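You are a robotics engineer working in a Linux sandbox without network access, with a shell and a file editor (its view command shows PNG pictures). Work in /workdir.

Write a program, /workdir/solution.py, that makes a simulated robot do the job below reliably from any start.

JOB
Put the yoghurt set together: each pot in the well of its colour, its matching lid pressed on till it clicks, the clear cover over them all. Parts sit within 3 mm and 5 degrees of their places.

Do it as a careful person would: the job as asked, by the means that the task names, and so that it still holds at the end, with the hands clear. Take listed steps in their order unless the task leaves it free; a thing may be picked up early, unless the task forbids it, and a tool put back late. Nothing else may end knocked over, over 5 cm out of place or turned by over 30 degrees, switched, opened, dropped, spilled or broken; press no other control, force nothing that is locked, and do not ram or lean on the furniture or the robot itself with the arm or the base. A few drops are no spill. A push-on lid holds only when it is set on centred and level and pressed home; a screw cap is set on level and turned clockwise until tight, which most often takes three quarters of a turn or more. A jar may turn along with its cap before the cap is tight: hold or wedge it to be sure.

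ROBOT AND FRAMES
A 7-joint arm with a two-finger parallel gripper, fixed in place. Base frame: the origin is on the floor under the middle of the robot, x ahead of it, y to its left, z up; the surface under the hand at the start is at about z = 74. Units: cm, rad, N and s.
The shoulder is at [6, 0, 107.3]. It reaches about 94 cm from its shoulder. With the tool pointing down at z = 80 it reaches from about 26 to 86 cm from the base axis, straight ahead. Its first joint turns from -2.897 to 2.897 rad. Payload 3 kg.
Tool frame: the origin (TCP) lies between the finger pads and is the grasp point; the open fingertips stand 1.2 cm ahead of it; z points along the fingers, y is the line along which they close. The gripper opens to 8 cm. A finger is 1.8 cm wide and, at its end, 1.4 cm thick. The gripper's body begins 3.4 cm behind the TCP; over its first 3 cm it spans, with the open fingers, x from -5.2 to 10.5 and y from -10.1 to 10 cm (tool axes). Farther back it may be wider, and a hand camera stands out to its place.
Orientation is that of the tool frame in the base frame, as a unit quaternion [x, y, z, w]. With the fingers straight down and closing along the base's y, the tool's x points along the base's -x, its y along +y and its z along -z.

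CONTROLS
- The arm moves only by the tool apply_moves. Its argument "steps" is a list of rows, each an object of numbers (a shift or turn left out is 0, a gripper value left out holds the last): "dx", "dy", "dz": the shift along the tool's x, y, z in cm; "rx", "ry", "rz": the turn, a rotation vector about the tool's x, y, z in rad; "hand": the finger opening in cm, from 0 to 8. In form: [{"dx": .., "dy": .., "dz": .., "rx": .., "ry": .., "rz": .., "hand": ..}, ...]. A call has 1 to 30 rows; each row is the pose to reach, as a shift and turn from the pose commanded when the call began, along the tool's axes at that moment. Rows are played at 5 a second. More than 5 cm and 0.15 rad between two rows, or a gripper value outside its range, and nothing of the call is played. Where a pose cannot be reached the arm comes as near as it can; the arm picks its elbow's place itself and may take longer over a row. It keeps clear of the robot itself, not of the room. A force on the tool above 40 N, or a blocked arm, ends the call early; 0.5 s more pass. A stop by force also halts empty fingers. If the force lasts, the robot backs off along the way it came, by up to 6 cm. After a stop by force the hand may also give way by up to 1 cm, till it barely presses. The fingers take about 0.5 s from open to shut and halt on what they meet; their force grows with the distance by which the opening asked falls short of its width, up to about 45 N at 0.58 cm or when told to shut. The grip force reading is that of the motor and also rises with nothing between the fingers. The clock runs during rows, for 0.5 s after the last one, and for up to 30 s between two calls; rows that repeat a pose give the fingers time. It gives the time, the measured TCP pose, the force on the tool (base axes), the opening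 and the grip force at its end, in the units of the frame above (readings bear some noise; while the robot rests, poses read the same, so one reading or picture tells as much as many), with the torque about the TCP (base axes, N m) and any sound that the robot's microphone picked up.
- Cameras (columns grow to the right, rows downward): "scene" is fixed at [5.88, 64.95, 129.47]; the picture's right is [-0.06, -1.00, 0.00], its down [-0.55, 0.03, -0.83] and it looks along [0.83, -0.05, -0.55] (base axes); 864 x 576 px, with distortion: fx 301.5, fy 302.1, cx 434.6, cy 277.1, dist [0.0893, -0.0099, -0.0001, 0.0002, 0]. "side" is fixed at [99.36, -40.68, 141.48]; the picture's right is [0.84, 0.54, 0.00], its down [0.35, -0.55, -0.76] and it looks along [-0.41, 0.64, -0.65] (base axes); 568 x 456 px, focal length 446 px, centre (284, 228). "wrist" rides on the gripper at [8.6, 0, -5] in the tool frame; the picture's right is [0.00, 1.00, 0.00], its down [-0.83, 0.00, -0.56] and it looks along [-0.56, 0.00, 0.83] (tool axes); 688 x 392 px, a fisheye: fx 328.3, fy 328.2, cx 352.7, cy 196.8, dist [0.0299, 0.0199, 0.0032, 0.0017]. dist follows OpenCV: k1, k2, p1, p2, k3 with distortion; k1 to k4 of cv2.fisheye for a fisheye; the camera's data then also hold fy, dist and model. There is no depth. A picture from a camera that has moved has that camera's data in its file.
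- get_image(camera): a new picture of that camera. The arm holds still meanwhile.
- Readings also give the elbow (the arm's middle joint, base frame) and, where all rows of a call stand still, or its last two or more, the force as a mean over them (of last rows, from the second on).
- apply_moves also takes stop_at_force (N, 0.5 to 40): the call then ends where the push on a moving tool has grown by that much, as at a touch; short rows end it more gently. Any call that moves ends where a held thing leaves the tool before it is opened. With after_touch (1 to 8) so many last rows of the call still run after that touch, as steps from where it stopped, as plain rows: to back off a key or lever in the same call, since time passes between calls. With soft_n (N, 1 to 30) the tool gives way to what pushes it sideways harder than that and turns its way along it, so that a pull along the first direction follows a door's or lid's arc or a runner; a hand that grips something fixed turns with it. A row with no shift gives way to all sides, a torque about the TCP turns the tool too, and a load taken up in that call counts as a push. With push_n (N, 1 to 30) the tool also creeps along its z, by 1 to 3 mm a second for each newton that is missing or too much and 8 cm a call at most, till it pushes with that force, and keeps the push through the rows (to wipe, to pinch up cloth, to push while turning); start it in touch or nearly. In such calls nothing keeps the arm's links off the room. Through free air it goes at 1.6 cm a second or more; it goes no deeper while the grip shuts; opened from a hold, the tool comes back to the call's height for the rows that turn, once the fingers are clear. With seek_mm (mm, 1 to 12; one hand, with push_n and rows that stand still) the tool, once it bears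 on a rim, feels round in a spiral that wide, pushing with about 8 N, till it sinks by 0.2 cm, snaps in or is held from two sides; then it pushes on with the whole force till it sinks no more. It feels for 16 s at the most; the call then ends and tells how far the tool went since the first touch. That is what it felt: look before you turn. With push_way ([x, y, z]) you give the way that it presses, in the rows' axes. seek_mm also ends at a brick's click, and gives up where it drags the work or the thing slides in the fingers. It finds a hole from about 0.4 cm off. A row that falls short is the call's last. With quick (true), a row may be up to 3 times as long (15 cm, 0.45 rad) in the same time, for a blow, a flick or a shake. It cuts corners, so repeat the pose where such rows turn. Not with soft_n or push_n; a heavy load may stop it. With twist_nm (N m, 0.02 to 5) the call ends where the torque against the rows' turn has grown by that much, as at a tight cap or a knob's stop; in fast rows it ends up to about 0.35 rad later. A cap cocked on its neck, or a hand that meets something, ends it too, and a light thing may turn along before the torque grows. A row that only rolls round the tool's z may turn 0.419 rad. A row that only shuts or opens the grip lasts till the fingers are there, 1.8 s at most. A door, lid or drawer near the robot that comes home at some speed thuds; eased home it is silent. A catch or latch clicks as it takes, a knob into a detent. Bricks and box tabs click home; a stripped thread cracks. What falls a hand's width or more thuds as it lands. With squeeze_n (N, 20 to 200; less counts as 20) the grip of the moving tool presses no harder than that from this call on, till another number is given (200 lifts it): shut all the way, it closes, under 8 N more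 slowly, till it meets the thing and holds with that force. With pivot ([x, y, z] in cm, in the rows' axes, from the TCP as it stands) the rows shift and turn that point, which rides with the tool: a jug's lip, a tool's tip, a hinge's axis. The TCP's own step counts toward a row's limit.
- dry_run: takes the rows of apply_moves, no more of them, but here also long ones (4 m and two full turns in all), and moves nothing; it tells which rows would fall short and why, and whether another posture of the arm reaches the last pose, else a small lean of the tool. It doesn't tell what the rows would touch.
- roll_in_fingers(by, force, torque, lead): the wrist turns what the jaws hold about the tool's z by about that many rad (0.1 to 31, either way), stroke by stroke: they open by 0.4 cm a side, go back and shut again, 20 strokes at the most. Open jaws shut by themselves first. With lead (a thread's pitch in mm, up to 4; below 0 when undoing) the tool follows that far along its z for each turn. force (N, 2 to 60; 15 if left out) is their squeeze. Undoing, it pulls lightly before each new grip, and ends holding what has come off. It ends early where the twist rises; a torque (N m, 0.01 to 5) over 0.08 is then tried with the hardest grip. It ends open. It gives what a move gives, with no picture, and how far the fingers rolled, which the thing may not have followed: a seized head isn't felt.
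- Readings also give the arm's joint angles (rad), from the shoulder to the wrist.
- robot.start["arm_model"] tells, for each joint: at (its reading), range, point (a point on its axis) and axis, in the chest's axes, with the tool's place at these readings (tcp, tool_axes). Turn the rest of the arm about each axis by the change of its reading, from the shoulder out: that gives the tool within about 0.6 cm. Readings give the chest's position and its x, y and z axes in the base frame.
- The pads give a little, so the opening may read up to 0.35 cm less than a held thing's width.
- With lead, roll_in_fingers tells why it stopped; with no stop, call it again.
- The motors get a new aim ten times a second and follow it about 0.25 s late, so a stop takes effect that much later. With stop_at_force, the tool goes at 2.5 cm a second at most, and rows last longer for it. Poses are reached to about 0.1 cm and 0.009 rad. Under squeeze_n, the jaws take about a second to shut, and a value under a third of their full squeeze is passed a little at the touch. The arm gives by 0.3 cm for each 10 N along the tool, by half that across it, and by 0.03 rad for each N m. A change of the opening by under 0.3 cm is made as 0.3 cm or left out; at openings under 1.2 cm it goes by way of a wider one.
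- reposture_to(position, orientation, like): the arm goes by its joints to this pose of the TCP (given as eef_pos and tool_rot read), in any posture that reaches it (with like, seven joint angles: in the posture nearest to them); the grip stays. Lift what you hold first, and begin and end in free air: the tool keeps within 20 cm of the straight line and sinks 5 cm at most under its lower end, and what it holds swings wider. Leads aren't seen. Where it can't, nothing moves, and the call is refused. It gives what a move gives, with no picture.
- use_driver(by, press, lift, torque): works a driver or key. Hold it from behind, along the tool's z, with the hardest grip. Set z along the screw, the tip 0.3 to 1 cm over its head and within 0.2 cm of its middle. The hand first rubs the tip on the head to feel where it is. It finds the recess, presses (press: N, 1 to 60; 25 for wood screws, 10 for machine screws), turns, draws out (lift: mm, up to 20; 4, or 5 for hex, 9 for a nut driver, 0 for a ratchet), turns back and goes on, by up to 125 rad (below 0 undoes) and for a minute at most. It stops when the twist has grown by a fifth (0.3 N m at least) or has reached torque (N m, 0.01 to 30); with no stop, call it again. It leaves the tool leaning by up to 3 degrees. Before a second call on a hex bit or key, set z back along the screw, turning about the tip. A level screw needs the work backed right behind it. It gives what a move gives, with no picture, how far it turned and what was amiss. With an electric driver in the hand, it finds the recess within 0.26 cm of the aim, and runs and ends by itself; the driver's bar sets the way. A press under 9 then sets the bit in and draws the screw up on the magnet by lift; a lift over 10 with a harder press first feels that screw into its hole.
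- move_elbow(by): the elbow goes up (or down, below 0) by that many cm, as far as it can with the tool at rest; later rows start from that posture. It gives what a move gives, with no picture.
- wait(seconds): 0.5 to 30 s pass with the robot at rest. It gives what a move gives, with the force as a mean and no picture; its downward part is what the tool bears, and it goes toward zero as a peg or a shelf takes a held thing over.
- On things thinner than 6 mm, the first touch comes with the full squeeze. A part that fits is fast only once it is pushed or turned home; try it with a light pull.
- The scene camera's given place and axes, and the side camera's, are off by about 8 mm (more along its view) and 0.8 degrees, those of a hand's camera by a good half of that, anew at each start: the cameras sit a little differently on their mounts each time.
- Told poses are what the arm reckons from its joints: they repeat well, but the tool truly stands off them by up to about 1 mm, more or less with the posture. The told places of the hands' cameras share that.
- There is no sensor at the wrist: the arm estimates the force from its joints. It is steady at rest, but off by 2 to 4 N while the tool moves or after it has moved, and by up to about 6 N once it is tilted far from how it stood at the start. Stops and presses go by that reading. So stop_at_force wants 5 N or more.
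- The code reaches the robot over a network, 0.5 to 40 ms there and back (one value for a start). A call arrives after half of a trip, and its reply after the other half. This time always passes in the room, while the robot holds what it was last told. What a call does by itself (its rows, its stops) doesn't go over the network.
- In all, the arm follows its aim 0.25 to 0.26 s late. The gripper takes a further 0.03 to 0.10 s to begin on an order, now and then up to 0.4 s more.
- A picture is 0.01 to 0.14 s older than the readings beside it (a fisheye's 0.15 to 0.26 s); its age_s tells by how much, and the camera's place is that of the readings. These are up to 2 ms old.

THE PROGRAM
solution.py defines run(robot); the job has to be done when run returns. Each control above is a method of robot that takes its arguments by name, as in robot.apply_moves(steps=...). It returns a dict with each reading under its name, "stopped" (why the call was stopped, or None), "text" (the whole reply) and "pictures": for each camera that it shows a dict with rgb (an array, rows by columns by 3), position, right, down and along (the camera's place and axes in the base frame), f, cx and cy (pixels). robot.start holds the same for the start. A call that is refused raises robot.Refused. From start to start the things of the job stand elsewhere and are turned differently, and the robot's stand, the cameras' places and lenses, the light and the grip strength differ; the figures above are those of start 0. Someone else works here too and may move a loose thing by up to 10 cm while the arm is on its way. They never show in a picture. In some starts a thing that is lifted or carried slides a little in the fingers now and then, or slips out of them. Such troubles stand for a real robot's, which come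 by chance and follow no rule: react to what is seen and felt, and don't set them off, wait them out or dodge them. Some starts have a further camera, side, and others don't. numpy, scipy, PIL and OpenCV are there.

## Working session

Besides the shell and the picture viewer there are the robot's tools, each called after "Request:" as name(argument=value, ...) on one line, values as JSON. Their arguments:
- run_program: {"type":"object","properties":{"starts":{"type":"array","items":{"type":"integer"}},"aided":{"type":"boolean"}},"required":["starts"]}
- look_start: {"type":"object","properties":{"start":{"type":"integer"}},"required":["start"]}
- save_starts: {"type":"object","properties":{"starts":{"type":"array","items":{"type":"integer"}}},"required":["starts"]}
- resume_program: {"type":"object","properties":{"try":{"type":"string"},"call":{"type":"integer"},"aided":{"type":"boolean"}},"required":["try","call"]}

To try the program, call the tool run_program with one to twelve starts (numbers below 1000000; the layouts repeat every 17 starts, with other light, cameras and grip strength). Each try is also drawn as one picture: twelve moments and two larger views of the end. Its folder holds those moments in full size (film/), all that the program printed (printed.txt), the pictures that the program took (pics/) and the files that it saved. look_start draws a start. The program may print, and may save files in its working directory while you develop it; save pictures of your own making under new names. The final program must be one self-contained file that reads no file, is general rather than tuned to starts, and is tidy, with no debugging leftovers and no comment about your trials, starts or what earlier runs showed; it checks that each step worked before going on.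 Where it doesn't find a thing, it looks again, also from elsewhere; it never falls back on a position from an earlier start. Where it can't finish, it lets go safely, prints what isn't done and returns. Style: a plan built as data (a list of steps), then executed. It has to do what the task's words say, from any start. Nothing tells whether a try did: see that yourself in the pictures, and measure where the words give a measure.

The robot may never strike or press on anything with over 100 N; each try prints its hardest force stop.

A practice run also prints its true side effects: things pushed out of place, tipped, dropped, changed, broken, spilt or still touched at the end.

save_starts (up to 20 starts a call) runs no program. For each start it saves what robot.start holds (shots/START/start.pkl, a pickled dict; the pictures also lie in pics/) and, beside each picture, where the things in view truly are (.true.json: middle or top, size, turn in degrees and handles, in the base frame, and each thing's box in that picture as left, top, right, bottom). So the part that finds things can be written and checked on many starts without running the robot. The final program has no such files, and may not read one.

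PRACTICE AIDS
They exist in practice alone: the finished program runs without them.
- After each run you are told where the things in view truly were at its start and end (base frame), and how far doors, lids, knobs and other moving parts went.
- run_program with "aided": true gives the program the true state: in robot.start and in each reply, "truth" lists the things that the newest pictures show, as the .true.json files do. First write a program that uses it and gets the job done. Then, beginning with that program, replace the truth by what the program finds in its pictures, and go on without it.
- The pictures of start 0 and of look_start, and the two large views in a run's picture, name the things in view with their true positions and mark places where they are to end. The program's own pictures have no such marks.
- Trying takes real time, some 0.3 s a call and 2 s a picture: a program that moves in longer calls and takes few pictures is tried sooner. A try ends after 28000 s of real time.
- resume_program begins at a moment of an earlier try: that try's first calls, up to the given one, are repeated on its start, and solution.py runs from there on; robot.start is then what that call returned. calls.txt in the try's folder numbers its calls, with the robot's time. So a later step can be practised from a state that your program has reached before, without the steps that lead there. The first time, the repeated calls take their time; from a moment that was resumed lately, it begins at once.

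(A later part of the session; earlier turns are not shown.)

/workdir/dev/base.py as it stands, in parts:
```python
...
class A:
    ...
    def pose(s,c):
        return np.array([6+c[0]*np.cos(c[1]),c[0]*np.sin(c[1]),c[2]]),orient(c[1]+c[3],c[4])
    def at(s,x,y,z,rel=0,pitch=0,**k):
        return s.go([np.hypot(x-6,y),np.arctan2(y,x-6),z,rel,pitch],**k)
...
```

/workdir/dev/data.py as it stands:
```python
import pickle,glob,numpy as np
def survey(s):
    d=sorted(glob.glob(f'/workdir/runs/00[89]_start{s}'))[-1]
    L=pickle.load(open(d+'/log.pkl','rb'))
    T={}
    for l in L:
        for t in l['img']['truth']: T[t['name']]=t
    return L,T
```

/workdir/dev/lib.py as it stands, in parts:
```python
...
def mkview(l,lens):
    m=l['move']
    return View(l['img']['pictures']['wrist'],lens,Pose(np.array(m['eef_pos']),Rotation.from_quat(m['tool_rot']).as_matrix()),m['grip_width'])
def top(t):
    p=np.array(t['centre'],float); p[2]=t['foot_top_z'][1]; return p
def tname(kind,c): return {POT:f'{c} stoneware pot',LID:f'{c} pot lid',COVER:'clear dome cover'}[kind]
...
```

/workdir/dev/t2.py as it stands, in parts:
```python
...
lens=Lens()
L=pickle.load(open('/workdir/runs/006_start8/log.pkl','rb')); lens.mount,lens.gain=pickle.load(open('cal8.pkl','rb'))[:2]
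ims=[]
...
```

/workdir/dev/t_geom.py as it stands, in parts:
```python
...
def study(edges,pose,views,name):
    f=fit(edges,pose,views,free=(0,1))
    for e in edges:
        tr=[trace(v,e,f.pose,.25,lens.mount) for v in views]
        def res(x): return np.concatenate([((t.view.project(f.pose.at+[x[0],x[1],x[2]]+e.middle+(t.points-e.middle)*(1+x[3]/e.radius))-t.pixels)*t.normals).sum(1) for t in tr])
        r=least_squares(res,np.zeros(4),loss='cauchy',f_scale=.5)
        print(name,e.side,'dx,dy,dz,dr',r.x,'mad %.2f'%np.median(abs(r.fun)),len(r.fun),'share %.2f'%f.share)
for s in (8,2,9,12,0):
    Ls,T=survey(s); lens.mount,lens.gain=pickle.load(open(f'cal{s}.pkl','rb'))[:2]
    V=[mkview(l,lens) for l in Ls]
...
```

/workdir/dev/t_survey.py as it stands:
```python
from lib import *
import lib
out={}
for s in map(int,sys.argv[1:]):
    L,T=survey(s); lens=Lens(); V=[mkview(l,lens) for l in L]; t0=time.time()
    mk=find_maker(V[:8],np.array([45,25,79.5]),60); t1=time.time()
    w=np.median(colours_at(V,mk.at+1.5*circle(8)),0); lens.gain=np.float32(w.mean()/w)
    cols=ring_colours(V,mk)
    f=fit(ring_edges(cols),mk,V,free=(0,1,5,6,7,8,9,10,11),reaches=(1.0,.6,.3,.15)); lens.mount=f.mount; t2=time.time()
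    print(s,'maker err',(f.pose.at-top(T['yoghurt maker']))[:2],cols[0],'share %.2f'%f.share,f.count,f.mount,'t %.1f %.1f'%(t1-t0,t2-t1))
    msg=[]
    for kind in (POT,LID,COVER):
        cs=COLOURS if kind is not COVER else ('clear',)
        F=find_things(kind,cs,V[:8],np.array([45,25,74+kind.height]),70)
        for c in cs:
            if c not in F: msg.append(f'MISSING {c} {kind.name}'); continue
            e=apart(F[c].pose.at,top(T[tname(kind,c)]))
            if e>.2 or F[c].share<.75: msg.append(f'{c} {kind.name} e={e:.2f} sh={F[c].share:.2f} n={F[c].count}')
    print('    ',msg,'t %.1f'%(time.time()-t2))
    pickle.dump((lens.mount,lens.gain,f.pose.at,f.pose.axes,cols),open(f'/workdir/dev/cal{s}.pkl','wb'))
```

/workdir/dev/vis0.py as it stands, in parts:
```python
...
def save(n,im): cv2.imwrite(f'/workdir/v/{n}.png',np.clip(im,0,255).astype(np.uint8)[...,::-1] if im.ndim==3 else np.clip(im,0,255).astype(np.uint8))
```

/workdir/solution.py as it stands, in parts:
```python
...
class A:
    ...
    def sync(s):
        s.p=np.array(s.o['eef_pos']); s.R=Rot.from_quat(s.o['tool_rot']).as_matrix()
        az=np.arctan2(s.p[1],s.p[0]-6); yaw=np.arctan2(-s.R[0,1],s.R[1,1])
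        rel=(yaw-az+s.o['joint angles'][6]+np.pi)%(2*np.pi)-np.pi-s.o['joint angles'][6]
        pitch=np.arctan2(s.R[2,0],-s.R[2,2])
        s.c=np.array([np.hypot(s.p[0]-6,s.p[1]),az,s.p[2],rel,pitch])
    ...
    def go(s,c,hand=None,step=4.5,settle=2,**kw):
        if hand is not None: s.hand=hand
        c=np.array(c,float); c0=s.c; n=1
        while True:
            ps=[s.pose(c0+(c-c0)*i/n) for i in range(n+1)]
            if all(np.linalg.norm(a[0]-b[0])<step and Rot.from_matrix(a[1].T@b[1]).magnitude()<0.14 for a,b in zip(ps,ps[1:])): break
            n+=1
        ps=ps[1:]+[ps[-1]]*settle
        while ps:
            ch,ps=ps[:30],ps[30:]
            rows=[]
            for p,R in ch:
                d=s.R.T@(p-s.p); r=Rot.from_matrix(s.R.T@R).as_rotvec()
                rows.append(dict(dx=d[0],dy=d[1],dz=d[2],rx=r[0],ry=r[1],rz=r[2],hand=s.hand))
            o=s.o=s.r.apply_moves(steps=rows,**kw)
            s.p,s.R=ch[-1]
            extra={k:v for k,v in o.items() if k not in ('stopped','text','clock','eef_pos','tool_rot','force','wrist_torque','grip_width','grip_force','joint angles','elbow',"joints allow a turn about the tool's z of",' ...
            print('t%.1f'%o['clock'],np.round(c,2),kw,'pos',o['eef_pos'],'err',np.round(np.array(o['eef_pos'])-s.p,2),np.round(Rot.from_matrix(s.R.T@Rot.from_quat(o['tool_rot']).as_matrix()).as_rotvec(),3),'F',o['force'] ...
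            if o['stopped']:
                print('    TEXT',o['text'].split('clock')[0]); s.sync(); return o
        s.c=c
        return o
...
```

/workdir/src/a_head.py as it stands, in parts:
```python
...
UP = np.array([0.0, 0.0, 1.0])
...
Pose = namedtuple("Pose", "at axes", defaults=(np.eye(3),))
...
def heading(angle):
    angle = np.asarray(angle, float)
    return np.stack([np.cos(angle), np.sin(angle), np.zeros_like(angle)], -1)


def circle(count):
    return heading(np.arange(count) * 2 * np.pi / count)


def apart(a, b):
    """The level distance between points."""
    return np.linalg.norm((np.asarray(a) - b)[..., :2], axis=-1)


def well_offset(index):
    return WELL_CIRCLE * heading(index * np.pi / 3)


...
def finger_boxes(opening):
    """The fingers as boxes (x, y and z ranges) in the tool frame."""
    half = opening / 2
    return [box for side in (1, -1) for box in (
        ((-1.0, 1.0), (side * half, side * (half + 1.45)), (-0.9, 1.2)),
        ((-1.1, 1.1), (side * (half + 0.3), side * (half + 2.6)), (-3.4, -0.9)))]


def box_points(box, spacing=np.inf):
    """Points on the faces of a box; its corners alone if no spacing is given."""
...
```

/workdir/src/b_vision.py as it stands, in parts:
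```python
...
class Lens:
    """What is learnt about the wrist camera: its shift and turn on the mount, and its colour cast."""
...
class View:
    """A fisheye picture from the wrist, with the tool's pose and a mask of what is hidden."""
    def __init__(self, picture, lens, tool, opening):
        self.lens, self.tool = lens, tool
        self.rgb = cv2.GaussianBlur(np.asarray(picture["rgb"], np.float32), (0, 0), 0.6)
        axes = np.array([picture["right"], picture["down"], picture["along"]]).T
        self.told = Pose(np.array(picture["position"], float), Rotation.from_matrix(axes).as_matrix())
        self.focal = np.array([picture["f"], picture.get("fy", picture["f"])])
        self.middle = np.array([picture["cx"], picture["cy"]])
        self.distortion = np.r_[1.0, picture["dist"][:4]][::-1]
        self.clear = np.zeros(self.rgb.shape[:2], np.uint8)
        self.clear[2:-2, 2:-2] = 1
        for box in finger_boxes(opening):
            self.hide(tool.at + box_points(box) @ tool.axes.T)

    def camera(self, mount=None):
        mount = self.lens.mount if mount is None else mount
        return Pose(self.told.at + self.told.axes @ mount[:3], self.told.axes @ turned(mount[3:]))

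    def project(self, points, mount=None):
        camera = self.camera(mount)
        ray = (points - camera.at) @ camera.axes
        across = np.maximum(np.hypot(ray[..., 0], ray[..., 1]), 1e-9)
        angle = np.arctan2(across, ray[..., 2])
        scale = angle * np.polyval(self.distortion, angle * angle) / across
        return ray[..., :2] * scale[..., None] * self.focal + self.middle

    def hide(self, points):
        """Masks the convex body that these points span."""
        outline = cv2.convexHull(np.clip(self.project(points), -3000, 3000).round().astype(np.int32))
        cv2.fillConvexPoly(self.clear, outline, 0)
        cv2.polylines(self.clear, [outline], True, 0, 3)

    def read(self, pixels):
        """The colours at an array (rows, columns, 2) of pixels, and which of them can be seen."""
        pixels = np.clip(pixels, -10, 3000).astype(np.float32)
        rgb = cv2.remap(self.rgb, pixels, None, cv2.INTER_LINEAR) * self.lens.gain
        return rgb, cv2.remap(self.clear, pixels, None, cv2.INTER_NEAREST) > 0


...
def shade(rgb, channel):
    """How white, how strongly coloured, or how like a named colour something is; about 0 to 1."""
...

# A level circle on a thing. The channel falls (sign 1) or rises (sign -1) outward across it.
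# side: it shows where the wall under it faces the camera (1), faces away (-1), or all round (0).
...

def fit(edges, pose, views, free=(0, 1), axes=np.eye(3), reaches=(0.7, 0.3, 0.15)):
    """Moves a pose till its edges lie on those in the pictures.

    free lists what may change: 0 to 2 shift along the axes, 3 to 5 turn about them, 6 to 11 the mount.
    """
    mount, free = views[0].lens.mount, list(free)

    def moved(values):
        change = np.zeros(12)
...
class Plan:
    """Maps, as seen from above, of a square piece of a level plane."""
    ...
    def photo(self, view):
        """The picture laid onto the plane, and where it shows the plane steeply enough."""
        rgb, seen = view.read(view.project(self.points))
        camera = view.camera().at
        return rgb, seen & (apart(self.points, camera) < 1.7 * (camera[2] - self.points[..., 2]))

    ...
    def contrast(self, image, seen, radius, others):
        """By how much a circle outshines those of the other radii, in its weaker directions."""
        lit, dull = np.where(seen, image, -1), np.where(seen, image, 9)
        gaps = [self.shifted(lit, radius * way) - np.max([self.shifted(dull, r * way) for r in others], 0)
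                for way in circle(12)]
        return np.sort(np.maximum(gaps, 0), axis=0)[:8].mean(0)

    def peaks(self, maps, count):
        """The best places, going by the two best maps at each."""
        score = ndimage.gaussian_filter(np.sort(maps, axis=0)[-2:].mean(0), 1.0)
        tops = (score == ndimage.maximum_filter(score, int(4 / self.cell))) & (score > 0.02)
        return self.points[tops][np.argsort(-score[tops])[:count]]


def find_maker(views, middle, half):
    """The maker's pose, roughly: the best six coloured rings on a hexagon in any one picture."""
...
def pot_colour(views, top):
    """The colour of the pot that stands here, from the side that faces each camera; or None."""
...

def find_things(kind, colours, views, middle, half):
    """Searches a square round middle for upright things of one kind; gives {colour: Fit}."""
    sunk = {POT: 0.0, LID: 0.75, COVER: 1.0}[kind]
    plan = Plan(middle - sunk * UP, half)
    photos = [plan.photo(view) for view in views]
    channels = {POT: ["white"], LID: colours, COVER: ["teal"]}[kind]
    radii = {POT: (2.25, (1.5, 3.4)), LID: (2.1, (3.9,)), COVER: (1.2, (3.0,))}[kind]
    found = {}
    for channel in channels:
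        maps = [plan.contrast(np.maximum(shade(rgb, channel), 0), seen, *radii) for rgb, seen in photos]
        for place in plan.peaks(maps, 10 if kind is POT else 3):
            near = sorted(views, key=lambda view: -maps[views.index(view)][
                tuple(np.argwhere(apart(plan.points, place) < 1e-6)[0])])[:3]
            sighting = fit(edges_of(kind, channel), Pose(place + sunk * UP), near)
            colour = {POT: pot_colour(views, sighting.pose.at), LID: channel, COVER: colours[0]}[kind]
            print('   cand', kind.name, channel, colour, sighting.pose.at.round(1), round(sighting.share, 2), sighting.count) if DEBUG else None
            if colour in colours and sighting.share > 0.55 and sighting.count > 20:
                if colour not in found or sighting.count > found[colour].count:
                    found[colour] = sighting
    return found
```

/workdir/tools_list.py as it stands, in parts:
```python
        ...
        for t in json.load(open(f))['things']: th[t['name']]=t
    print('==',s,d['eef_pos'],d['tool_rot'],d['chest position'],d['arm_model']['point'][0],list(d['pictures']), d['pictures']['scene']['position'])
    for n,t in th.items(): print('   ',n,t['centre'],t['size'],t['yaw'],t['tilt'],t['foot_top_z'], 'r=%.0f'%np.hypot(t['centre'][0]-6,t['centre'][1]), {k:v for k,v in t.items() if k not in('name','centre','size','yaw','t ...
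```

View /workdir/v/a.png

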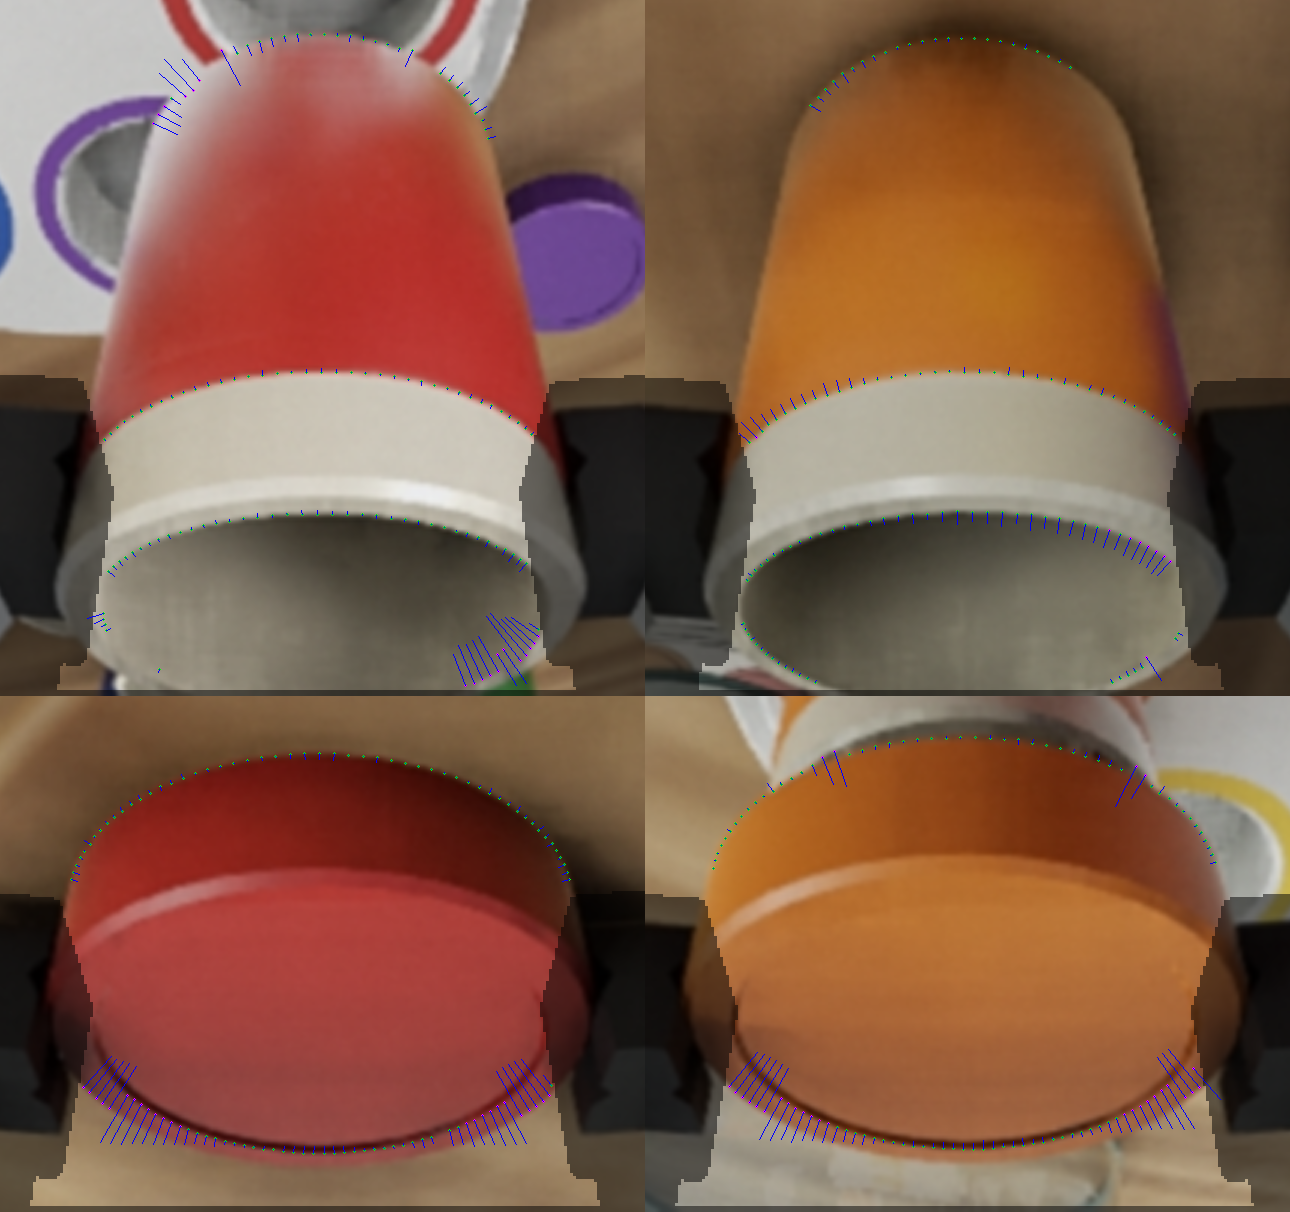

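```bash
cd /workdir; python - <<'E'
s=open('src/b_vision.py').read()
a=s.index("# A level circle on a thing"); b=s.index("def fit(")
s=s[:a]+'''# A level circle on a thing; with a length, the two outlines of the wall that goes down from it.
# The channel falls (sign 1) or rises (sign -1) outward across it, or may do either (sign 0).
# side: it shows where the wall under it faces the camera (1), faces away (-1), or all round (0).
Edge = namedtuple("Edge", "channel middle radius sign side length", defaults=(0.0,))
Trace = namedtuple("Trace", "view points pixels normals tried")
Fit = namedtuple("Fit", "pose share count mount")  # share and count: of outline points that are met


def edges_of(kind, colour):
    if kind is POT:  # the mouth, the rim, the collar's lower edge, the wall and the foot
        return [Edge("white", 0 * UP, 2.14, -1, 0), Edge("white", -0.1 * UP, 2.44, 0, -1),
                Edge("coloured", -1.22 * UP, 2.47, -1, 1), Edge("white", -0.3 * UP, 2.49, 0, 0, 6.4),
                Edge(colour or "coloured", -6.73 * UP, 2.49, 1, 1)]
    if kind is LID:  # the outline
        return [Edge(colour, -0.07 * UP, 2.76, 1, -1), Edge(colour, -0.2 * UP, 2.8, 1, 0, 1.3),
                Edge(colour, -1.5 * UP, 2.8, 1, 1)]
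    return [Edge("teal", -0.12 * UP, 1.78, 1, 0),  # the knob's head, the shoulder and the band at the foot
            Edge("coloured", -2.8 * UP, 10.88, -1, -1),
            Edge("teal", -9.2 * UP, 10.94, -1, -1), Edge("teal", -9.25 * UP, 11.4, 1, -1)]


def ring_edges(channels):
    return [Edge(channel, well_offset(index), radius, sign, 0)
            for index, channel in enumerate(channels) for radius, sign in zip(RING_RADII, (-1, 1))]


def edge_points(edge, eye, scale):
    """Points of an edge that an eye sees, with the ways along and outward; all in the thing's frame."""
    eye = eye - edge.middle
    if edge.length:
        off = np.hypot(*eye[:2])
        depths = np.linspace(0, edge.length, int(edge.length * scale / 4 * max(1 - edge.radius / off, 0)
                                                 * off / np.linalg.norm(eye)))
        sides = np.arctan2(eye[1], eye[0]) + np.arccos(min(edge.radius / off, 1)) * np.array([-1, 1])
        outward = np.repeat(heading(sides), len(depths), 0)
        return edge.middle + edge.radius * outward - np.tile(depths, 2)[:, None] * UP, UP + 0 * outward, outward
    outward = circle(int(np.clip(1.6 * edge.radius * scale, 32, 160)))
    outward = outward[edge.side * (outward @ eye - edge.radius) >= 0]
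    return edge.middle + edge.radius * outward, np.cross(UP, outward), outward


def trace(view, edge, pose, reach, mount):
    """Looks for the edge in the picture, within reach of where the pose puts it."""
    eye = (view.camera(mount).at - pose.at) @ pose.axes
    scale = view.focal[0] / np.linalg.norm(eye - edge.middle)  # pixels per cm
    points, along, outward = edge_points(edge, eye, scale)
    if not len(points):
        return Trace(view, points, np.zeros((0, 2)), np.zeros((0, 2)), 0)
    pixels, ahead, outside = view.project(
        pose.at + np.array([points, points + 0.02 * along, points + 0.02 * outward]) @ pose.axes.T, mount)
    normals = (ahead - pixels)[:, ::-1] * [1, -1]
    normals *= np.sign(((outside - pixels) * normals).sum(1, keepdims=True))
    normals /= np.maximum(np.linalg.norm(normals, axis=1, keepdims=True), 1e-9)
    span = max(2.0, reach * scale)
    offsets = 0.5 * np.arange(-int(2 * span) - 4, int(2 * span) + 5)
    rgb, seen = view.read(pixels[:, None] + normals[:, None] * offsets[:, None])
    seen = seen[:, :-8] & seen[:, 8:]
    level = shade(rgb, edge.channel)
    fall = edge.sign * (level[:, :-8] - level[:, 8:]) if edge.sign else 0.1
    slope = np.linalg.norm(ndimage.gaussian_filter1d(rgb, 1.5, axis=1, order=1), axis=2)
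    before, peak, after = slope[:, 3:-5], slope[:, 4:-4], slope[:, 5:-3]
    merit = np.sqrt(peak) * fall * np.exp(-0.5 * (offsets[4:-4] / span) ** 2)
    merit *= seen & (peak > before) & (peak >= after) & (peak > 1.0) & (fall > 0.03)
    best = np.arange(len(merit)), np.argmax(merit, axis=1)
    shift = 0.25 * (after - before) / np.maximum(2 * peak - before - after, 1e-6)
    pixels = pixels + normals * (offsets[4:-4] + shift)[best][:, None]
    tried = seen[:, seen.shape[1] // 2]
    found = tried & (merit[best] > 0)
    return Trace(view, points[found], pixels[found], normals[found], tried.sum())


'''+s[b:]
s=s.replace('''        for box in finger_boxes(opening):
            self.hide(tool.at + box_points(box) @ tool.axes.T)
''','''        for box in finger_boxes(opening) if opening else ():
            self.hide(tool.at + box_points(box) @ tool.axes.T)
''')
open('src/b_vision.py','w').write(s)
E
cd dev; sed -i "s/,m\['grip_width'\])/,m['grip_width'] if m['grip_force']<10 else 0)/" lib.py;  cat > t.py <<'E'
from lib import *
lens=Lens()
def study(e,pose,views,name,reach=.3,xy=1):
    for it in range(2):
        tr=[trace(v,e,pose,reach,lens.mount) for v in views]
        def res(x): return np.concatenate([((t.view.project(pose.at+[x[0]*xy,x[1]*xy,x[2]]+t.points+(t.points-e.middle)*[1,1,0]*x[3]/e.radius)-t.pixels)*t.normals).sum(1) for t in tr]+[[x[2]*.1]])
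        r=least_squares(res,np.zeros(4),loss='cauchy',f_scale=.5)
        e=e._replace(middle=e.middle+r.x[2]*UP,radius=e.radius+r.x[3]); pose=Pose(pose.at+[r.x[0]*xy,r.x[1]*xy,0]); reach=.15
    print(name,e.sign,e.side,'xy',pose.at[:2],'z %.2f r %.2f'%(e.middle[2],e.radius),'mad %.2f'%np.median(abs(r.fun)),len(r.fun),sum(t.tried for t in tr))
    return pose
L=pickle.load(open('/workdir/runs/006_start8/log.pkl','rb')); lens.mount,lens.gain=pickle.load(open('cal8.pkl','rb'))[:2]
T=survey(8)[1]
for ids,c in (((0,1,2),'red'),((10,11,12),'orange')):
    V=[mkview(L[i],lens) for i in ids]; P=Pose(top(T[tname(POT,c)]))
    for k,e in enumerate(edges_of(POT,c)): P=study(e,P,V,'pot',xy=k==0)
for ids,kind,c in (((3,4,5,6,8),POT,'red'),((13,14,15,16,18),POT,'orange'),((23,24,25,26,28,29),LID,'red'),((34,35,36,37,39,40),LID,'orange')):
    for i in ids:
        v=mkview(L[i],lens); p=Pose(v.tool.at+(1.0 if kind is POT else 0)*UP)
        f=fit(edges_of(kind,c),p,[v],free=(0,1,2,3,4),axes=v.tool.axes,reaches=(.5,.25,.12,.08))
        ax=v.tool.axes.T@f.pose.axes[:,2]
        print(kind.name,L[i]['tag'],v.tool.axes.T@(f.pose.at-v.tool.at),'tilt',ax[:2],'%.2f'%f.share,f.count)
E
python t.py
```

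```text
pot -1 0 xy [41.348 22.452] z -0.01 r 2.14 mad 0.28 258 257
pot 0 -1 xy [41.348 22.452] z -0.09 r 2.48 mad 0.40 163 162
pot -1 1 xy [41.348 22.452] z -1.23 r 2.44 mad 0.22 127 126
pot 0 0 xy [41.348 22.452] z -4.53 r 2.50 mad 0.52 88 90
pot 1 1 xy [41.348 22.452] z -6.70 r 2.49 mad 0.26 72 96
pot -1 0 xy [45.853 55.467] z -0.03 r 2.15 mad 0.17 255 258
pot 0 -1 xy [45.853 55.467] z -0.06 r 2.46 mad 0.53 165 164
pot -1 1 xy [45.853 55.467] z -1.26 r 2.45 mad 0.14 127 126
pot 0 0 xy [45.853 55.467] z -1.89 r 2.51 mad 0.21 121 120
pot 1 1 xy [45.853 55.467] z -6.77 r 2.49 mad 0.22 53 93
pot gripped [ 0.016  0.027 -0.978] tilt [-0.001  0.002] 0.81 229
pot lifted [ 0.02   0.049 -0.982] tilt [-0.     0.002] 0.82 231
pot over well [ 0.053  0.05  -1.04 ] tilt [0.003 0.007] 0.76 213
pot over well2 [ 0.06   0.063 -1.074] tilt [0.003 0.005] 0.80 225
pot in well [ 0.032  0.032 -1.069] tilt [0.028 0.004] 0.65 176
pot gripped [-0.069  0.057 -0.891] tilt [0.001 0.01 ] 0.76 213
pot lifted [-0.1    0.021 -0.879] tilt [-0.002  0.008] 0.76 214
pot over well [-0.063  0.041 -0.934] tilt [-0.002  0.011] 0.82 234
pot over well2 [-0.082  0.046 -0.926] tilt [-0.003  0.012] 0.78 221
pot in well [-0.073  0.063 -0.952] tilt [0.008 0.011] 0.69 193
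lid gripped [0.023 0.054 0.032] tilt [ 0.007 -0.002] 0.89 130
lid lifted [-0.046  0.033  0.086] tilt [ 0.009 -0.002] 0.92 135
lid over well [-0.059  0.047  0.07 ] tilt [ 0.016 -0.001] 0.95 139
lid over well2 [-0.02   0.04   0.049] tilt [0.013 0.002] 0.96 140
lid on pot [0.002 0.021 0.079] tilt [0.015 0.003] 0.77 113
lid pressed [-0.019  0.062  0.031] tilt [0.019 0.   ] 0.76 112
lid gripped [ 0.249  0.038 -0.053] tilt [ 0.012 -0.003] 0.91 136
lid lifted [ 0.225  0.03  -0.005] tilt [ 0.013 -0.005] 0.93 139
lid over well [ 0.215  0.035 -0.012] tilt [ 0.013 -0.006] 0.91 136
lid over well2 [0.24  0.009 0.031] tilt [ 0.014 -0.005] 0.90 135
lid on pot [ 0.335 -0.004  0.005] tilt [ 0.15  -0.005] 0.85 126
lid pressed [ 0.232  0.03  -0.044] tilt [0.015 0.002] 0.76 114
```

```bash
cd /workdir; python - <<'E'
s=open('src/b_vision.py').read()
a=s.index("def find_things")
s=s[:a]+'''def find_things(kind, colours, views, middle, half):
    """Searches a square round middle for upright things of one kind; gives (colour, Fit), best first."""
    sunk, radii = {POT: (0.0, (2.3, (1.5, 3.4))), LID: (0.75, (2.1, (3.9,))), COVER: (0.3, (1.2, (3.2,)))}[kind]
    plan = Plan(middle - sunk * UP, half)
    photos = [plan.photo(view) for view in views]
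    found = []
    for channel in {POT: ["white"], LID: colours, COVER: ["teal"]}[kind]:
        maps = np.array([plan.contrast(np.maximum(shade(rgb, channel), 0), seen, *radii) for rgb, seen in photos])
        for cell in plan.peaks(maps, 12 if kind is POT else 3):
            place = plan.points[cell] + sunk * UP
            colour = {POT: pot_colour(views, place), LID: channel, COVER: colours[0]}[kind]
            if colour in colours:
                best = [views[i] for i in np.argsort(-maps[:, cell[0], cell[1]])[:2]]
                found.append((colour, fit(edges_of(kind, colour), Pose(place), best)))
    return sorted(found, key=lambda entry: -entry[1].share)

'''
s=s.replace('''        return self.points[tops][np.argsort(-score[tops])[:count]]''','''        return [tuple(cell) for cell in np.argwhere(tops)[np.argsort(-score[tops])[:count]]]''').replace('"""The best places, going by the two best maps at each."""','"""The best cells, going by the two best maps at each."""')
open('src/b_vision.py','w').write(s)
s=open('dev/t_survey.py').read()
a=s.index("        for c in cs:"); b=s.index("    print('    ',msg")
s=s[:a]+'''        good={}
        for c,g in F:
            e=apart(g.pose.at,top(T[tname(kind,c)]))
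            if e<1: good[c]=1
            if e<1 and (e>.25 or g.share<.65): msg.append(f'{c} {kind.name} e={e:.2f} sh={g.share:.2f} n={g.count}')
            if e>=1 and g.share>.45: msg.append(f'FALSE {c} {kind.name} {g.pose.at[:2].round()} sh={g.share:.2f} n={g.count} '+min(T,key=lambda n:apart(g.pose.at,np.array(T[n]['centre']))))
        msg+=[f'MISSING {c} {kind.name}' for c in cs if c not in good]
'''+s[b:]
s=s.replace("print(s,'maker err'","0 and print(s,'maker err'").replace("print('    ',msg","print(s,msg")
open('dev/t_survey.py','w').write(s)
E
cd dev; (python t_survey.py 0 1 2 3 4 5 6 7 8 > /tmp/o1 2>&1 & python t_survey.py 9 10 11 12 13 14 15 16 > /tmp/o2 2>&1; wait); cat /tmp/o1 /tmp/o2
```

```text
0 ['FALSE yellow lid [31. 43.] sh=0.98 n=65 orange pot lid', 'FALSE orange lid [56. 63.] sh=0.57 n=39 orange stoneware pot', 'FALSE yellow lid [43. 58.] sh=0.57 n=39 yellow stoneware pot', 'FALSE purple lid [31. 58.] sh=0.57 n=39 blue stoneware pot', 'FALSE red lid [56. 63.] sh=0.54 n=37 orange stoneware pot', 'FALSE purple lid [53. 55.] sh=0.51 n=35 purple stoneware pot', 'MISSING orange lid', 'clear cover e=0.14 sh=0.61 n=252'] t 7.7
1 ['FALSE yellow lid [32. 32.] sh=0.94 n=60 orange pot lid', 'FALSE red lid [61. 32.] sh=0.57 n=39 orange stoneware pot', 'FALSE orange lid [61. 32.] sh=0.57 n=39 orange stoneware pot', 'FALSE red lid [72. 32.] sh=0.53 n=36 red stoneware pot', 'FALSE yellow lid [39. 45.] sh=0.49 n=33 yellow stoneware pot', 'FALSE orange lid [39. 45.] sh=0.46 n=31 yellow stoneware pot', 'clear cover e=0.19 sh=0.59 n=271'] t 7.9
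2 ['FALSE yellow lid [17. 57.] sh=0.97 n=66 orange pot lid', 'FALSE red lid [31. 63.] sh=0.54 n=37 red stoneware pot', 'FALSE yellow lid [10. 72.] sh=0.47 n=32 yellow stoneware pot'] t 7.5
3 ['FALSE red lid [78. 44.] sh=0.99 n=67 orange pot lid', 'FALSE yellow lid [78. 45.] sh=0.99 n=67 orange pot lid', 'FALSE orange lid [36. 56.] sh=0.54 n=37 yellow stoneware pot', 'FALSE orange lid [61. 38.] sh=0.51 n=35 orange stoneware pot', 'FALSE yellow lid [36. 55.] sh=0.51 n=35 yellow stoneware pot', 'FALSE green lid [44. 56.] sh=0.47 n=32 green stoneware pot', 'FALSE blue lid [102. -45.] sh=0.47 n=16 clear dome cover', 'FALSE blue lid [53. 34.] sh=0.46 n=31 blue stoneware pot'] t 7.4
4 ['FALSE yellow lid [37. 48.] sh=0.88 n=58 orange pot lid', 'FALSE red lid [-4. 59.] sh=0.65 n=44 red stoneware pot', 'FALSE green lid [ 8. 74.] sh=0.50 n=34 green stoneware pot', 'FALSE purple lid [16. 69.] sh=0.47 n=32 purple stoneware pot', 'clear cover e=0.08 sh=0.50 n=204'] t 7.4
5 ['FALSE yellow lid [37. 70.] sh=0.91 n=61 orange pot lid', 'FALSE orange lid [50. 65.] sh=0.59 n=40 orange stoneware pot', 'FALSE red lid [49. 65.] sh=0.54 n=37 orange stoneware pot', 'FALSE yellow lid [16. 55.] sh=0.54 n=37 yellow stoneware pot', 'FALSE red lid [27. 44.] sh=0.46 n=31 red stoneware pot', 'clear cover e=0.07 sh=0.51 n=212'] t 7.5
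6 ['FALSE green lid [48. 79.] sh=0.56 n=38 green stoneware pot', 'FALSE blue lid [66. 45.] sh=0.53 n=36 blue stoneware pot', 'FALSE orange lid [42. 60.] sh=0.50 n=34 orange stoneware pot', 'FALSE red lid [42. 60.] sh=0.49 n=33 orange stoneware pot', 'FALSE yellow lid [21. 68.] sh=0.46 n=31 yellow stoneware pot', 'clear cover e=0.14 sh=0.53 n=248'] t 7.7
7 ['FALSE yellow lid [48. 24.] sh=0.95 n=63 orange pot lid', 'FALSE red lid [25. 63.] sh=0.53 n=36 red stoneware pot', 'FALSE orange lid [39. 51.] sh=0.53 n=36 orange stoneware pot', 'FALSE red lid [39. 51.] sh=0.47 n=32 orange stoneware pot', 'FALSE blue lid [38. 42.] sh=0.47 n=32 blue stoneware pot', 'FALSE purple lid [38. 42.] sh=0.47 n=32 blue stoneware pot', 'FALSE green lid [33. 69.] sh=0.46 n=31 green stoneware pot', 'clear cover e=0.02 sh=0.46 n=180'] t 7.6
8 ['FALSE orange lid [46. 56.] sh=0.57 n=39 orange stoneware pot', 'FALSE red lid [46. 56.] sh=0.56 n=38 orange stoneware pot', 'FALSE yellow lid [46. 56.] sh=0.53 n=36 orange stoneware pot', 'FALSE purple lid [40. 61.] sh=0.50 n=34 purple stoneware pot', 'FALSE blue lid [37. 73.] sh=0.49 n=33 blue stoneware pot', 'clear cover e=0.12 sh=0.55 n=229'] t 6.4
9 ['red pot e=0.09 sh=0.65 n=118', 'FALSE yellow lid [44. 66.] sh=0.93 n=63 orange pot lid', 'FALSE red lid [44. 66.] sh=0.90 n=61 orange pot lid', 'FALSE yellow lid [29. 62.] sh=0.57 n=39 yellow stoneware pot', 'FALSE purple lid [69. 34.] sh=0.53 n=36 purple stoneware pot', 'clear cover e=0.03 sh=0.62 n=316'] t 7.6
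10 ['FALSE yellow lid [47. 56.] sh=0.95 n=63 orange pot lid', 'FALSE green lid [59. 55.] sh=0.57 n=39 green stoneware pot', 'FALSE orange lid [73. 30.] sh=0.56 n=38 orange stoneware pot', 'clear cover e=0.19 sh=0.45 n=170'] t 7.6
11 ['FALSE yellow lid [52. 58.] sh=0.97 n=66 orange pot lid', 'FALSE red lid [70. 39.] sh=0.57 n=39 red stoneware pot', 'FALSE yellow lid [32. 48.] sh=0.54 n=37 yellow stoneware pot', 'FALSE blue lid [61. 45.] sh=0.50 n=34 blue stoneware pot', 'MISSING clear cover'] t 7.2
12 ['MISSING green pot', 'FALSE yellow lid [26. 44.] sh=0.93 n=63 orange pot lid', 'FALSE red lid [ 72. -42.] sh=0.64 n=14 green pot lid', 'FALSE red lid [32. 58.] sh=0.57 n=39 orange stoneware pot', 'FALSE orange lid [32. 57.] sh=0.57 n=39 orange stoneware pot', 'FALSE yellow lid [27. 65.] sh=0.57 n=39 yellow stoneware pot', 'MISSING orange lid', 'clear cover e=0.19 sh=0.59 n=245'] t 7.5
13 ['FALSE yellow lid [63. 46.] sh=0.94 n=64 orange pot lid', 'FALSE orange lid [56. 41.] sh=0.59 n=40 orange stoneware pot', 'FALSE red lid [46. 37.] sh=0.56 n=38 red stoneware pot', 'FALSE red lid [56. 41.] sh=0.53 n=36 orange stoneware pot', 'FALSE purple lid [60. 66.] sh=0.47 n=32 purple stoneware pot', 'clear cover e=0.11 sh=0.42 n=167'] t 7.5
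14 ['FALSE yellow lid [38. 22.] sh=0.92 n=59 orange pot lid', 'FALSE yellow lid [63. 50.] sh=0.63 n=43 yellow stoneware pot', 'FALSE orange lid [57. 55.] sh=0.50 n=34 orange stoneware pot', 'FALSE red lid [56. 55.] sh=0.47 n=32 orange stoneware pot', 'clear cover e=0.14 sh=0.60 n=263'] t 7.8
15 ['FALSE yellow lid [36. 42.] sh=0.91 n=62 orange pot lid', 'FALSE yellow lid [32. 56.] sh=0.50 n=34 yellow stoneware pot', 'FALSE orange lid [32. 56.] sh=0.49 n=33 yellow stoneware pot', 'FALSE blue lid [52. 37.] sh=0.49 n=33 blue stoneware pot', 'FALSE red lid [59. 47.] sh=0.46 n=31 red stoneware pot', 'FALSE red lid [82. 43.] sh=0.46 n=31 orange stoneware pot', 'FALSE orange lid [82. 43.] sh=0.46 n=31 orange stoneware pot', 'FALSE green lid [41. 66.] sh=0.46 n=31 green stoneware pot', 'MISSING orange lid', 'clear cover e=0.07 sh=0.53 n=219'] t 8.3
16 ['FALSE yellow lid [15. 58.] sh=0.99 n=67 orange pot lid', 'FALSE yellow lid [ 2. 66.] sh=0.54 n=37 yellow stoneware pot', 'FALSE purple lid [27. 77.] sh=0.47 n=32 purple stoneware pot', 'clear cover e=0.52 sh=0.42 n=141'] t 7.6
```

```bash
cd /workdir/dev; cat > t2.py <<'E'
from lib import *
rows=[]
for s,kind,c in ((0,LID,'orange'),(12,LID,'orange'),(15,LID,'orange'),(12,POT,'green'),(11,COVER,'clear'),(16,COVER,'clear')):
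    L,T=survey(s); lens=Lens(); lens.mount,lens.gain=pickle.load(open(f'cal{s}.pkl','rb'))[:2]
    p=top(T[tname(kind,c)]); pl=Plan(p,7.5,.1); ims=[]
    V=[mkview(l,lens) for l in L[:8]]
    V=sorted(V,key=lambda v:-pl.photo(v)[1].mean()+apart(v.camera().at,p)*.001)[:4]
    for v in V:
        rgb,seen=pl.photo(v); ims.append(rgb*(.5+.5*seen[...,None]))
    for v in V:
        rgb,seen=pl.photo(v); ims.append(np.repeat(shade(rgb,{LID:c,POT:'white',COVER:'teal'}[kind])[...,None]-(2 if kind is POT else 0),3,2)*300)
    print(s,lens.gain,[pl.photo(v)[0][72:78,72:78].mean((0,1)).round() for v in V])
    rows.append(np.hstack(ims))
save('a',np.vstack(rows))
E
python t2.py
```

```text
0 [0.92  1.013 1.08 ] [array([234., 193., 108.], dtype=float32), array([234., 175.,  90.], dtype=float32), array([234., 198., 127.], dtype=float32), array([228., 157.,  94.], dtype=float32)]
12 [0.996 0.997 1.007] [array([253., 221., 138.], dtype=float32), array([254., 191.,  96.], dtype=float32), array([253., 220., 162.], dtype=float32), array([38., 31., 15.], dtype=float32)]
15 [0.988 0.995 1.017] [array([252., 194., 115.], dtype=float32), array([252., 194., 102.], dtype=float32), array([251., 225., 168.], dtype=float32), array([252., 224., 153.], dtype=float32)]
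12 [0.996 0.997 1.007] [array([97., 89., 72.], dtype=float32), array([140., 129., 107.], dtype=float32), array([53., 45., 34.], dtype=float32), array([140., 126., 101.], dtype=float32)]
11 [0.974 0.997 1.031] [array([173., 213., 210.], dtype=float32), array([159., 191., 189.], dtype=float32), array([165., 209., 206.], dtype=float32), array([57., 56., 55.], dtype=float32)]
16 [0.981 0.997 1.023] [array([134., 182., 184.], dtype=float32), array([75., 97., 98.], dtype=float32), array([157., 203., 205.], dtype=float32), array([0., 0., 0.], dtype=float32)]
```

View /workdir/v/a.png

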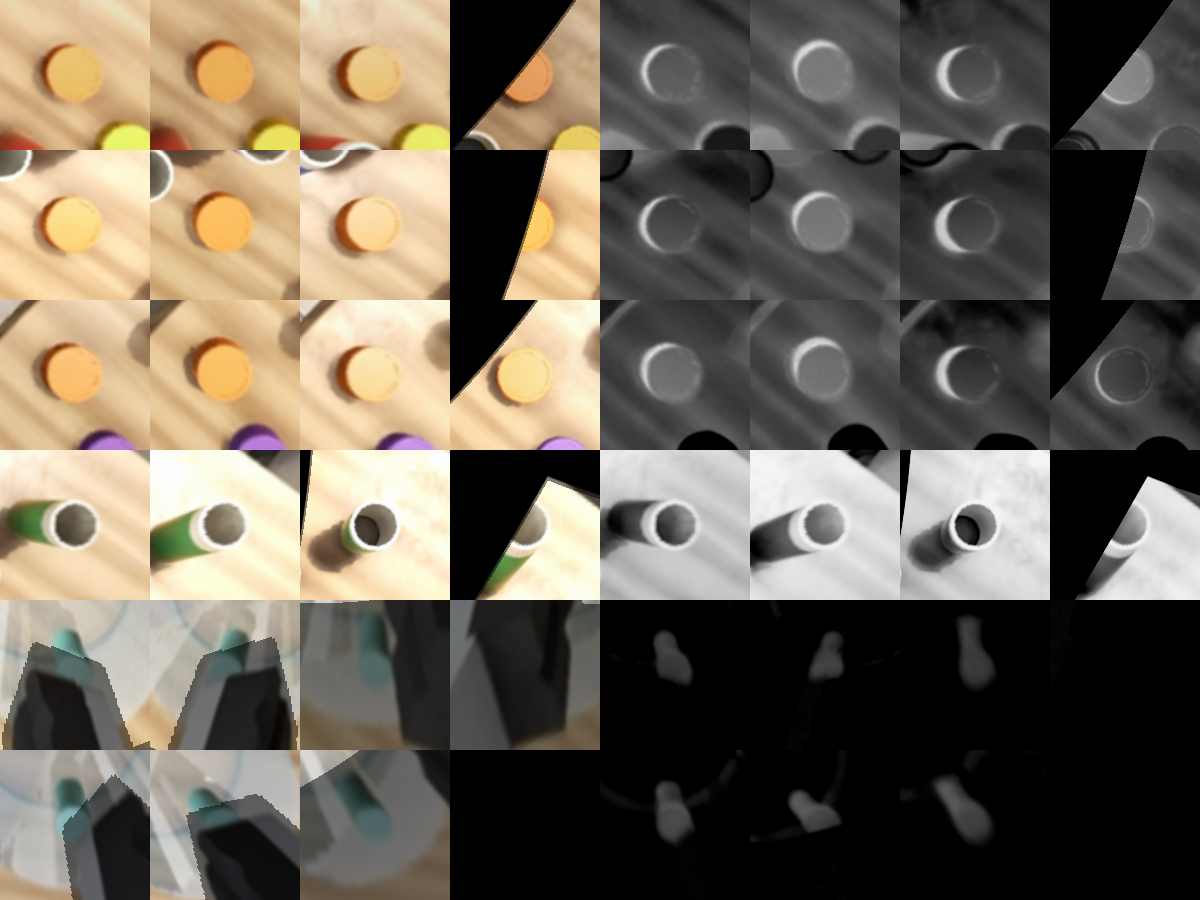

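```bash
cd /workdir; cat > src/c_arm.py <<'E'

# ---------------------------------------------------------------- the arm

# A stance is (radius, bearing, height, twist, lean) of the TCP about the shoulder's upright axis.
# Twist 0 has the camera on the robot's side of the hand. The lean turns the hand about the line
# along which the fingers close, and raises the camera's side.
RADIUS, BEARING, HEIGHT, TWIST, LEAN = range(5)
UPPER_ARM, FOREARM, FOREARM_BEND, WRIST_OFFSET, WRIST_TO_TCP = 32.66, 39.28, 0.21, 8.8, 20.7
TWISTS = np.arange(-17, 34) * np.pi / 31
HAND_BOXES = (((-2.3, 2.3), (-10.3, 10.3), (-6.0, -3.4)), ((-3.2, 3.2), (-10.3, 10.3), (-10.5, -6.0)),
              ((-5.3, 0.0), (-1.7, 1.7), (-8.2, -4.2)), ((7.3, 11.0), (-1.6, 1.6), (-8.5, -4.4)),
              ((0.0, 8.0), (-0.8, 0.8), (-10.0, -6.5)), ((-4.6, 4.6), (-9.0, 4.6), (-15.0, -10.5)))
HAND_BODY = np.concatenate([box_points(box, 2.2) for box in HAND_BOXES])


def hand_points(opening):
    return np.concatenate([HAND_BODY] + [box_points(box, 1.1) for box in finger_boxes(opening)])


class Arm:
    """Moves the hand from stance to stance and keeps the newest readings."""

    def __init__(self, robot):
        self.robot, self.reading = robot, robot.start
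        self.shoulder = np.add(robot.start["chest position"], robot.start["arm_model"]["point"][0])
        self.opening = 8.0
        self.aim = self.tool()
        self.stance = self.measured_stance()

    def tool(self):
        return Pose(np.array(self.reading["eef_pos"], float),
                    Rotation.from_quat(self.reading["tool_rot"]).as_matrix())

    def stance_at(self, point, twist=0.0, lean=0.0):
        x, y, z = np.moveaxis(np.asarray(point, float), -1, 0)
        x, y = x - self.shoulder[0], y - self.shoulder[1]
        return np.stack(np.broadcast_arrays(np.hypot(x, y), np.arctan2(y, x), z, twist, lean), -1)

    def measured_stance(self):
        at, axes = self.tool()
        stance = self.stance_at(at, 0.0, np.arctan2(axes[2, 0], -axes[2, 2]))
        about = -self.reading["joint angles"][6]
        twist = np.arctan2(-axes[0, 1], axes[1, 1]) - stance[BEARING]
        stance[TWIST] = about + (twist - about + np.pi) % (2 * np.pi) - np.pi
        return stance

    def pose(self, stance):
        radius, bearing, height, twist, lean = (v[..., None] for v in np.moveaxis(stance, -1, 0))
        at = self.shoulder * [1, 1, 0] + radius * heading(bearing[..., 0]) + height * UP
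        ahead = heading((bearing + twist)[..., 0])
        return Pose(at, np.stack([np.sin(lean) * UP - np.cos(lean) * ahead, np.cross(UP, ahead),
                                  -np.cos(lean) * UP - np.sin(lean) * ahead], -1))

    def holding(self, point, grip, twist, lean):
        """The stance that brings the point 'grip' of the tool frame to a point of the room."""
        stance = self.stance_at(point, twist, lean)
        for _ in range(4):
            stance = self.stance_at(point - (self.pose(stance).axes @ grip[..., None])[..., 0], twist, lean)
        return stance

    def spare_reach(self, stance):
        """Roughly how far, in cm, a stance lies inside what the arm can take up with ease."""
        at, axes = self.pose(stance)
        flange = at - WRIST_TO_TCP * axes[..., 2] - self.shoulder
        along = (flange * axes[..., 2]).sum(-1)
        across = np.linalg.norm(flange - along[..., None] * axes[..., 2], axis=-1) - WRIST_OFFSET
        span = np.hypot(along, across)
        elbow = np.arccos(np.clip((FOREARM ** 2 + span ** 2 - UPPER_ARM ** 2) / (2 * FOREARM * span), -1, 1))
        wrist_bend = np.arctan2(across, along) - elbow - FOREARM_BEND
        sideways = np.abs(np.sin(stance[..., LEAN]) * np.sin(stance[..., TWIST]))
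        return np.min([UPPER_ARM + FOREARM - span, 20 * (wrist_bend + 0.42), 20 * (0.4 - sideways)], 0)

    def path(self, stances, stride):
        """The stances in between, no more than a stride and a small turn apart."""
        steps = []
        for start, end in zip(stances, stances[1:]):
            change = np.abs(end - start)
            length = np.linalg.norm([change[RADIUS], change[HEIGHT],
                                     change[BEARING] * max(start[RADIUS], end[RADIUS])])
            turn = np.hypot((end - start)[[BEARING, TWIST]].sum(), change[LEAN])
            if length + turn > 1e-3:
                count = int(max(length / stride, turn / 0.135)) + 1
                steps += [*np.linspace(start, end, count + 1)[1:], end]
        return np.array(steps or [stances[-1]])

    def go(self, *stances, opening=None, stride=4.5, rest=1, **options):
        """Passes through the stances; tells whether it got to the last without being stopped."""
        self.opening = self.opening if opening is None else opening
        steps = self.path([self.stance, *stances], stride)
        steps = np.concatenate([steps, np.repeat(steps[-1:], rest, 0)])
        for part in np.array_split(steps, (len(steps) + 29) // 30):
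            if not self.play(part, options):
                return False
        return True

    def play(self, steps, options):
        begin, poses = self.aim, self.pose(steps)
        shifts = (poses.at - begin.at) @ begin.axes
        turns = Rotation.from_matrix(begin.axes.T @ poses.axes).as_rotvec()
        rows = [dict(zip(("dx", "dy", "dz", "rx", "ry", "rz", "hand"), map(float, (*shift, *turn, self.opening))))
                for shift, turn in zip(shifts, turns)]
        self.reading = self.robot.apply_moves(steps=rows, **options)
        tool, end = self.tool(), Pose(poses.at[-1], poses.axes[-1])
        if not self.reading["stopped"] and np.linalg.norm(tool.at - end.at) < 0.8:
            self.stance, self.aim = steps[-1], end
            return True
        line = np.concatenate([np.linspace(a, b, 40) for a, b in zip([self.stance, *steps], steps)])
        poses = self.pose(line)
        gaps = np.linalg.norm(poses.at - tool.at, axis=1) + 10 * np.linalg.norm(poses.axes - tool.axes, axis=(1, 2))
        if gaps.min() < 0.8:  # halted on the commanded line
            self.stance = line[np.argmin(gaps)]
            self.aim = self.pose(self.stance)
        else:
            self.stance, self.aim = self.measured_stance(), tool
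        return False

E
cat > dev/hook.py <<'E'

# ======== development wrapper (not part of the final program) ========
import pickle as _pk, time as _tm
DEBUG = False
class _Log:
    def __init__(s, robot):
        s._r = robot; s.start = robot.start; s.Refused = robot.Refused; s.log = []; s.last = robot.start; s.tag = ''; s.calls = open('moves.txt', 'w'); s.n = 0
    def _move(s, name, k):
        o = s.last = getattr(s._r, name)(**k); s.n += 1
        print(s.n, name[:5], len(k.get('steps', ())), {a: b for a, b in k.items() if a != 'steps'} or '', 't', o['clock'], o['eef_pos'], 'F', o['force'], 'g', o['grip_width'], o['grip_force'], 'q', np.round(o['joint angles'], 2).tolist(), o.get('heard', ''), o['stopped'] or '', o['text'].split('clock')[0].strip(), file=s.calls, flush=True)
        return o
    def __getattr__(s, name): return lambda **k: s._move(name, k)
    def get_image(s, camera):
        i = s._r.get_image(camera=camera); s.n += 1
        print(s.n, 'picture', len(s.log), file=s.calls, flush=True)
        i2 = dict(i); i2['pictures'] = {c: dict(p, rgb=None) for c, p in i['pictures'].items()}
        s.log.append(dict(tag=s.tag, cam=camera, move={k: v for k, v in s.last.items() if k != 'pictures'}, img=i2))
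        _pk.dump(s.log, open('log.pkl', 'wb'))
        return i
_run = run
def run(robot):
    t0 = _tm.time(); c0 = _tm.process_time(); r = _Log(robot)
    try: _run(r)
    finally: print('real %.0f s, cpu %.0f s, calls %d, pictures %d' % (_tm.time() - t0, _tm.process_time() - c0, r.n, len(r.log)))
E
cat src/a_head.py src/b_vision.py src/c_arm.py > solution.py; cat >> solution.py <<'E'
def run(robot):
    arm=Arm(robot); lens=Lens()
    def look():
        return View(robot.get_image(camera='wrist')['pictures']['wrist'],lens,arm.tool(),arm.opening)
    up=arm.stance.copy(); up[HEIGHT]=112; V=[]
    for i,b in enumerate((1.5,.9,.3,-.3)):
        arm.go(*([up] if i==0 else []),np.array([30,b,112,0,0.])); V.append(look())
    mk=find_maker(V,np.array([45,25,79.5]),60)
    m=arm.stance_at(mk.at)
    for b in (-.7,-.25,.2,.6):
        arm.go(np.array([56,m[1]+b,110,0,-.2])); V.append(look())
    hi=m.copy(); hi[2]=108; hi[0]-=3; hi[3]=-1.4
    for i,(tw,le) in enumerate(((-1.4,0),(0,0),(1.5,0),(np.pi,.6))):
        st=arm.holding(mk.at,np.array([0,0,15.]),tw,le)
        if le: st=arm.holding(mk.at,np.array([-6,0,15.]),tw,le)
        print(st,arm.spare_reach(st))
        arm.go(*([hi] if i==0 else []),st); V.append(look()); print(arm.tool().at-arm.aim.at)
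E
cat dev/hook.py >> solution.py
```

```text
(no output)
```

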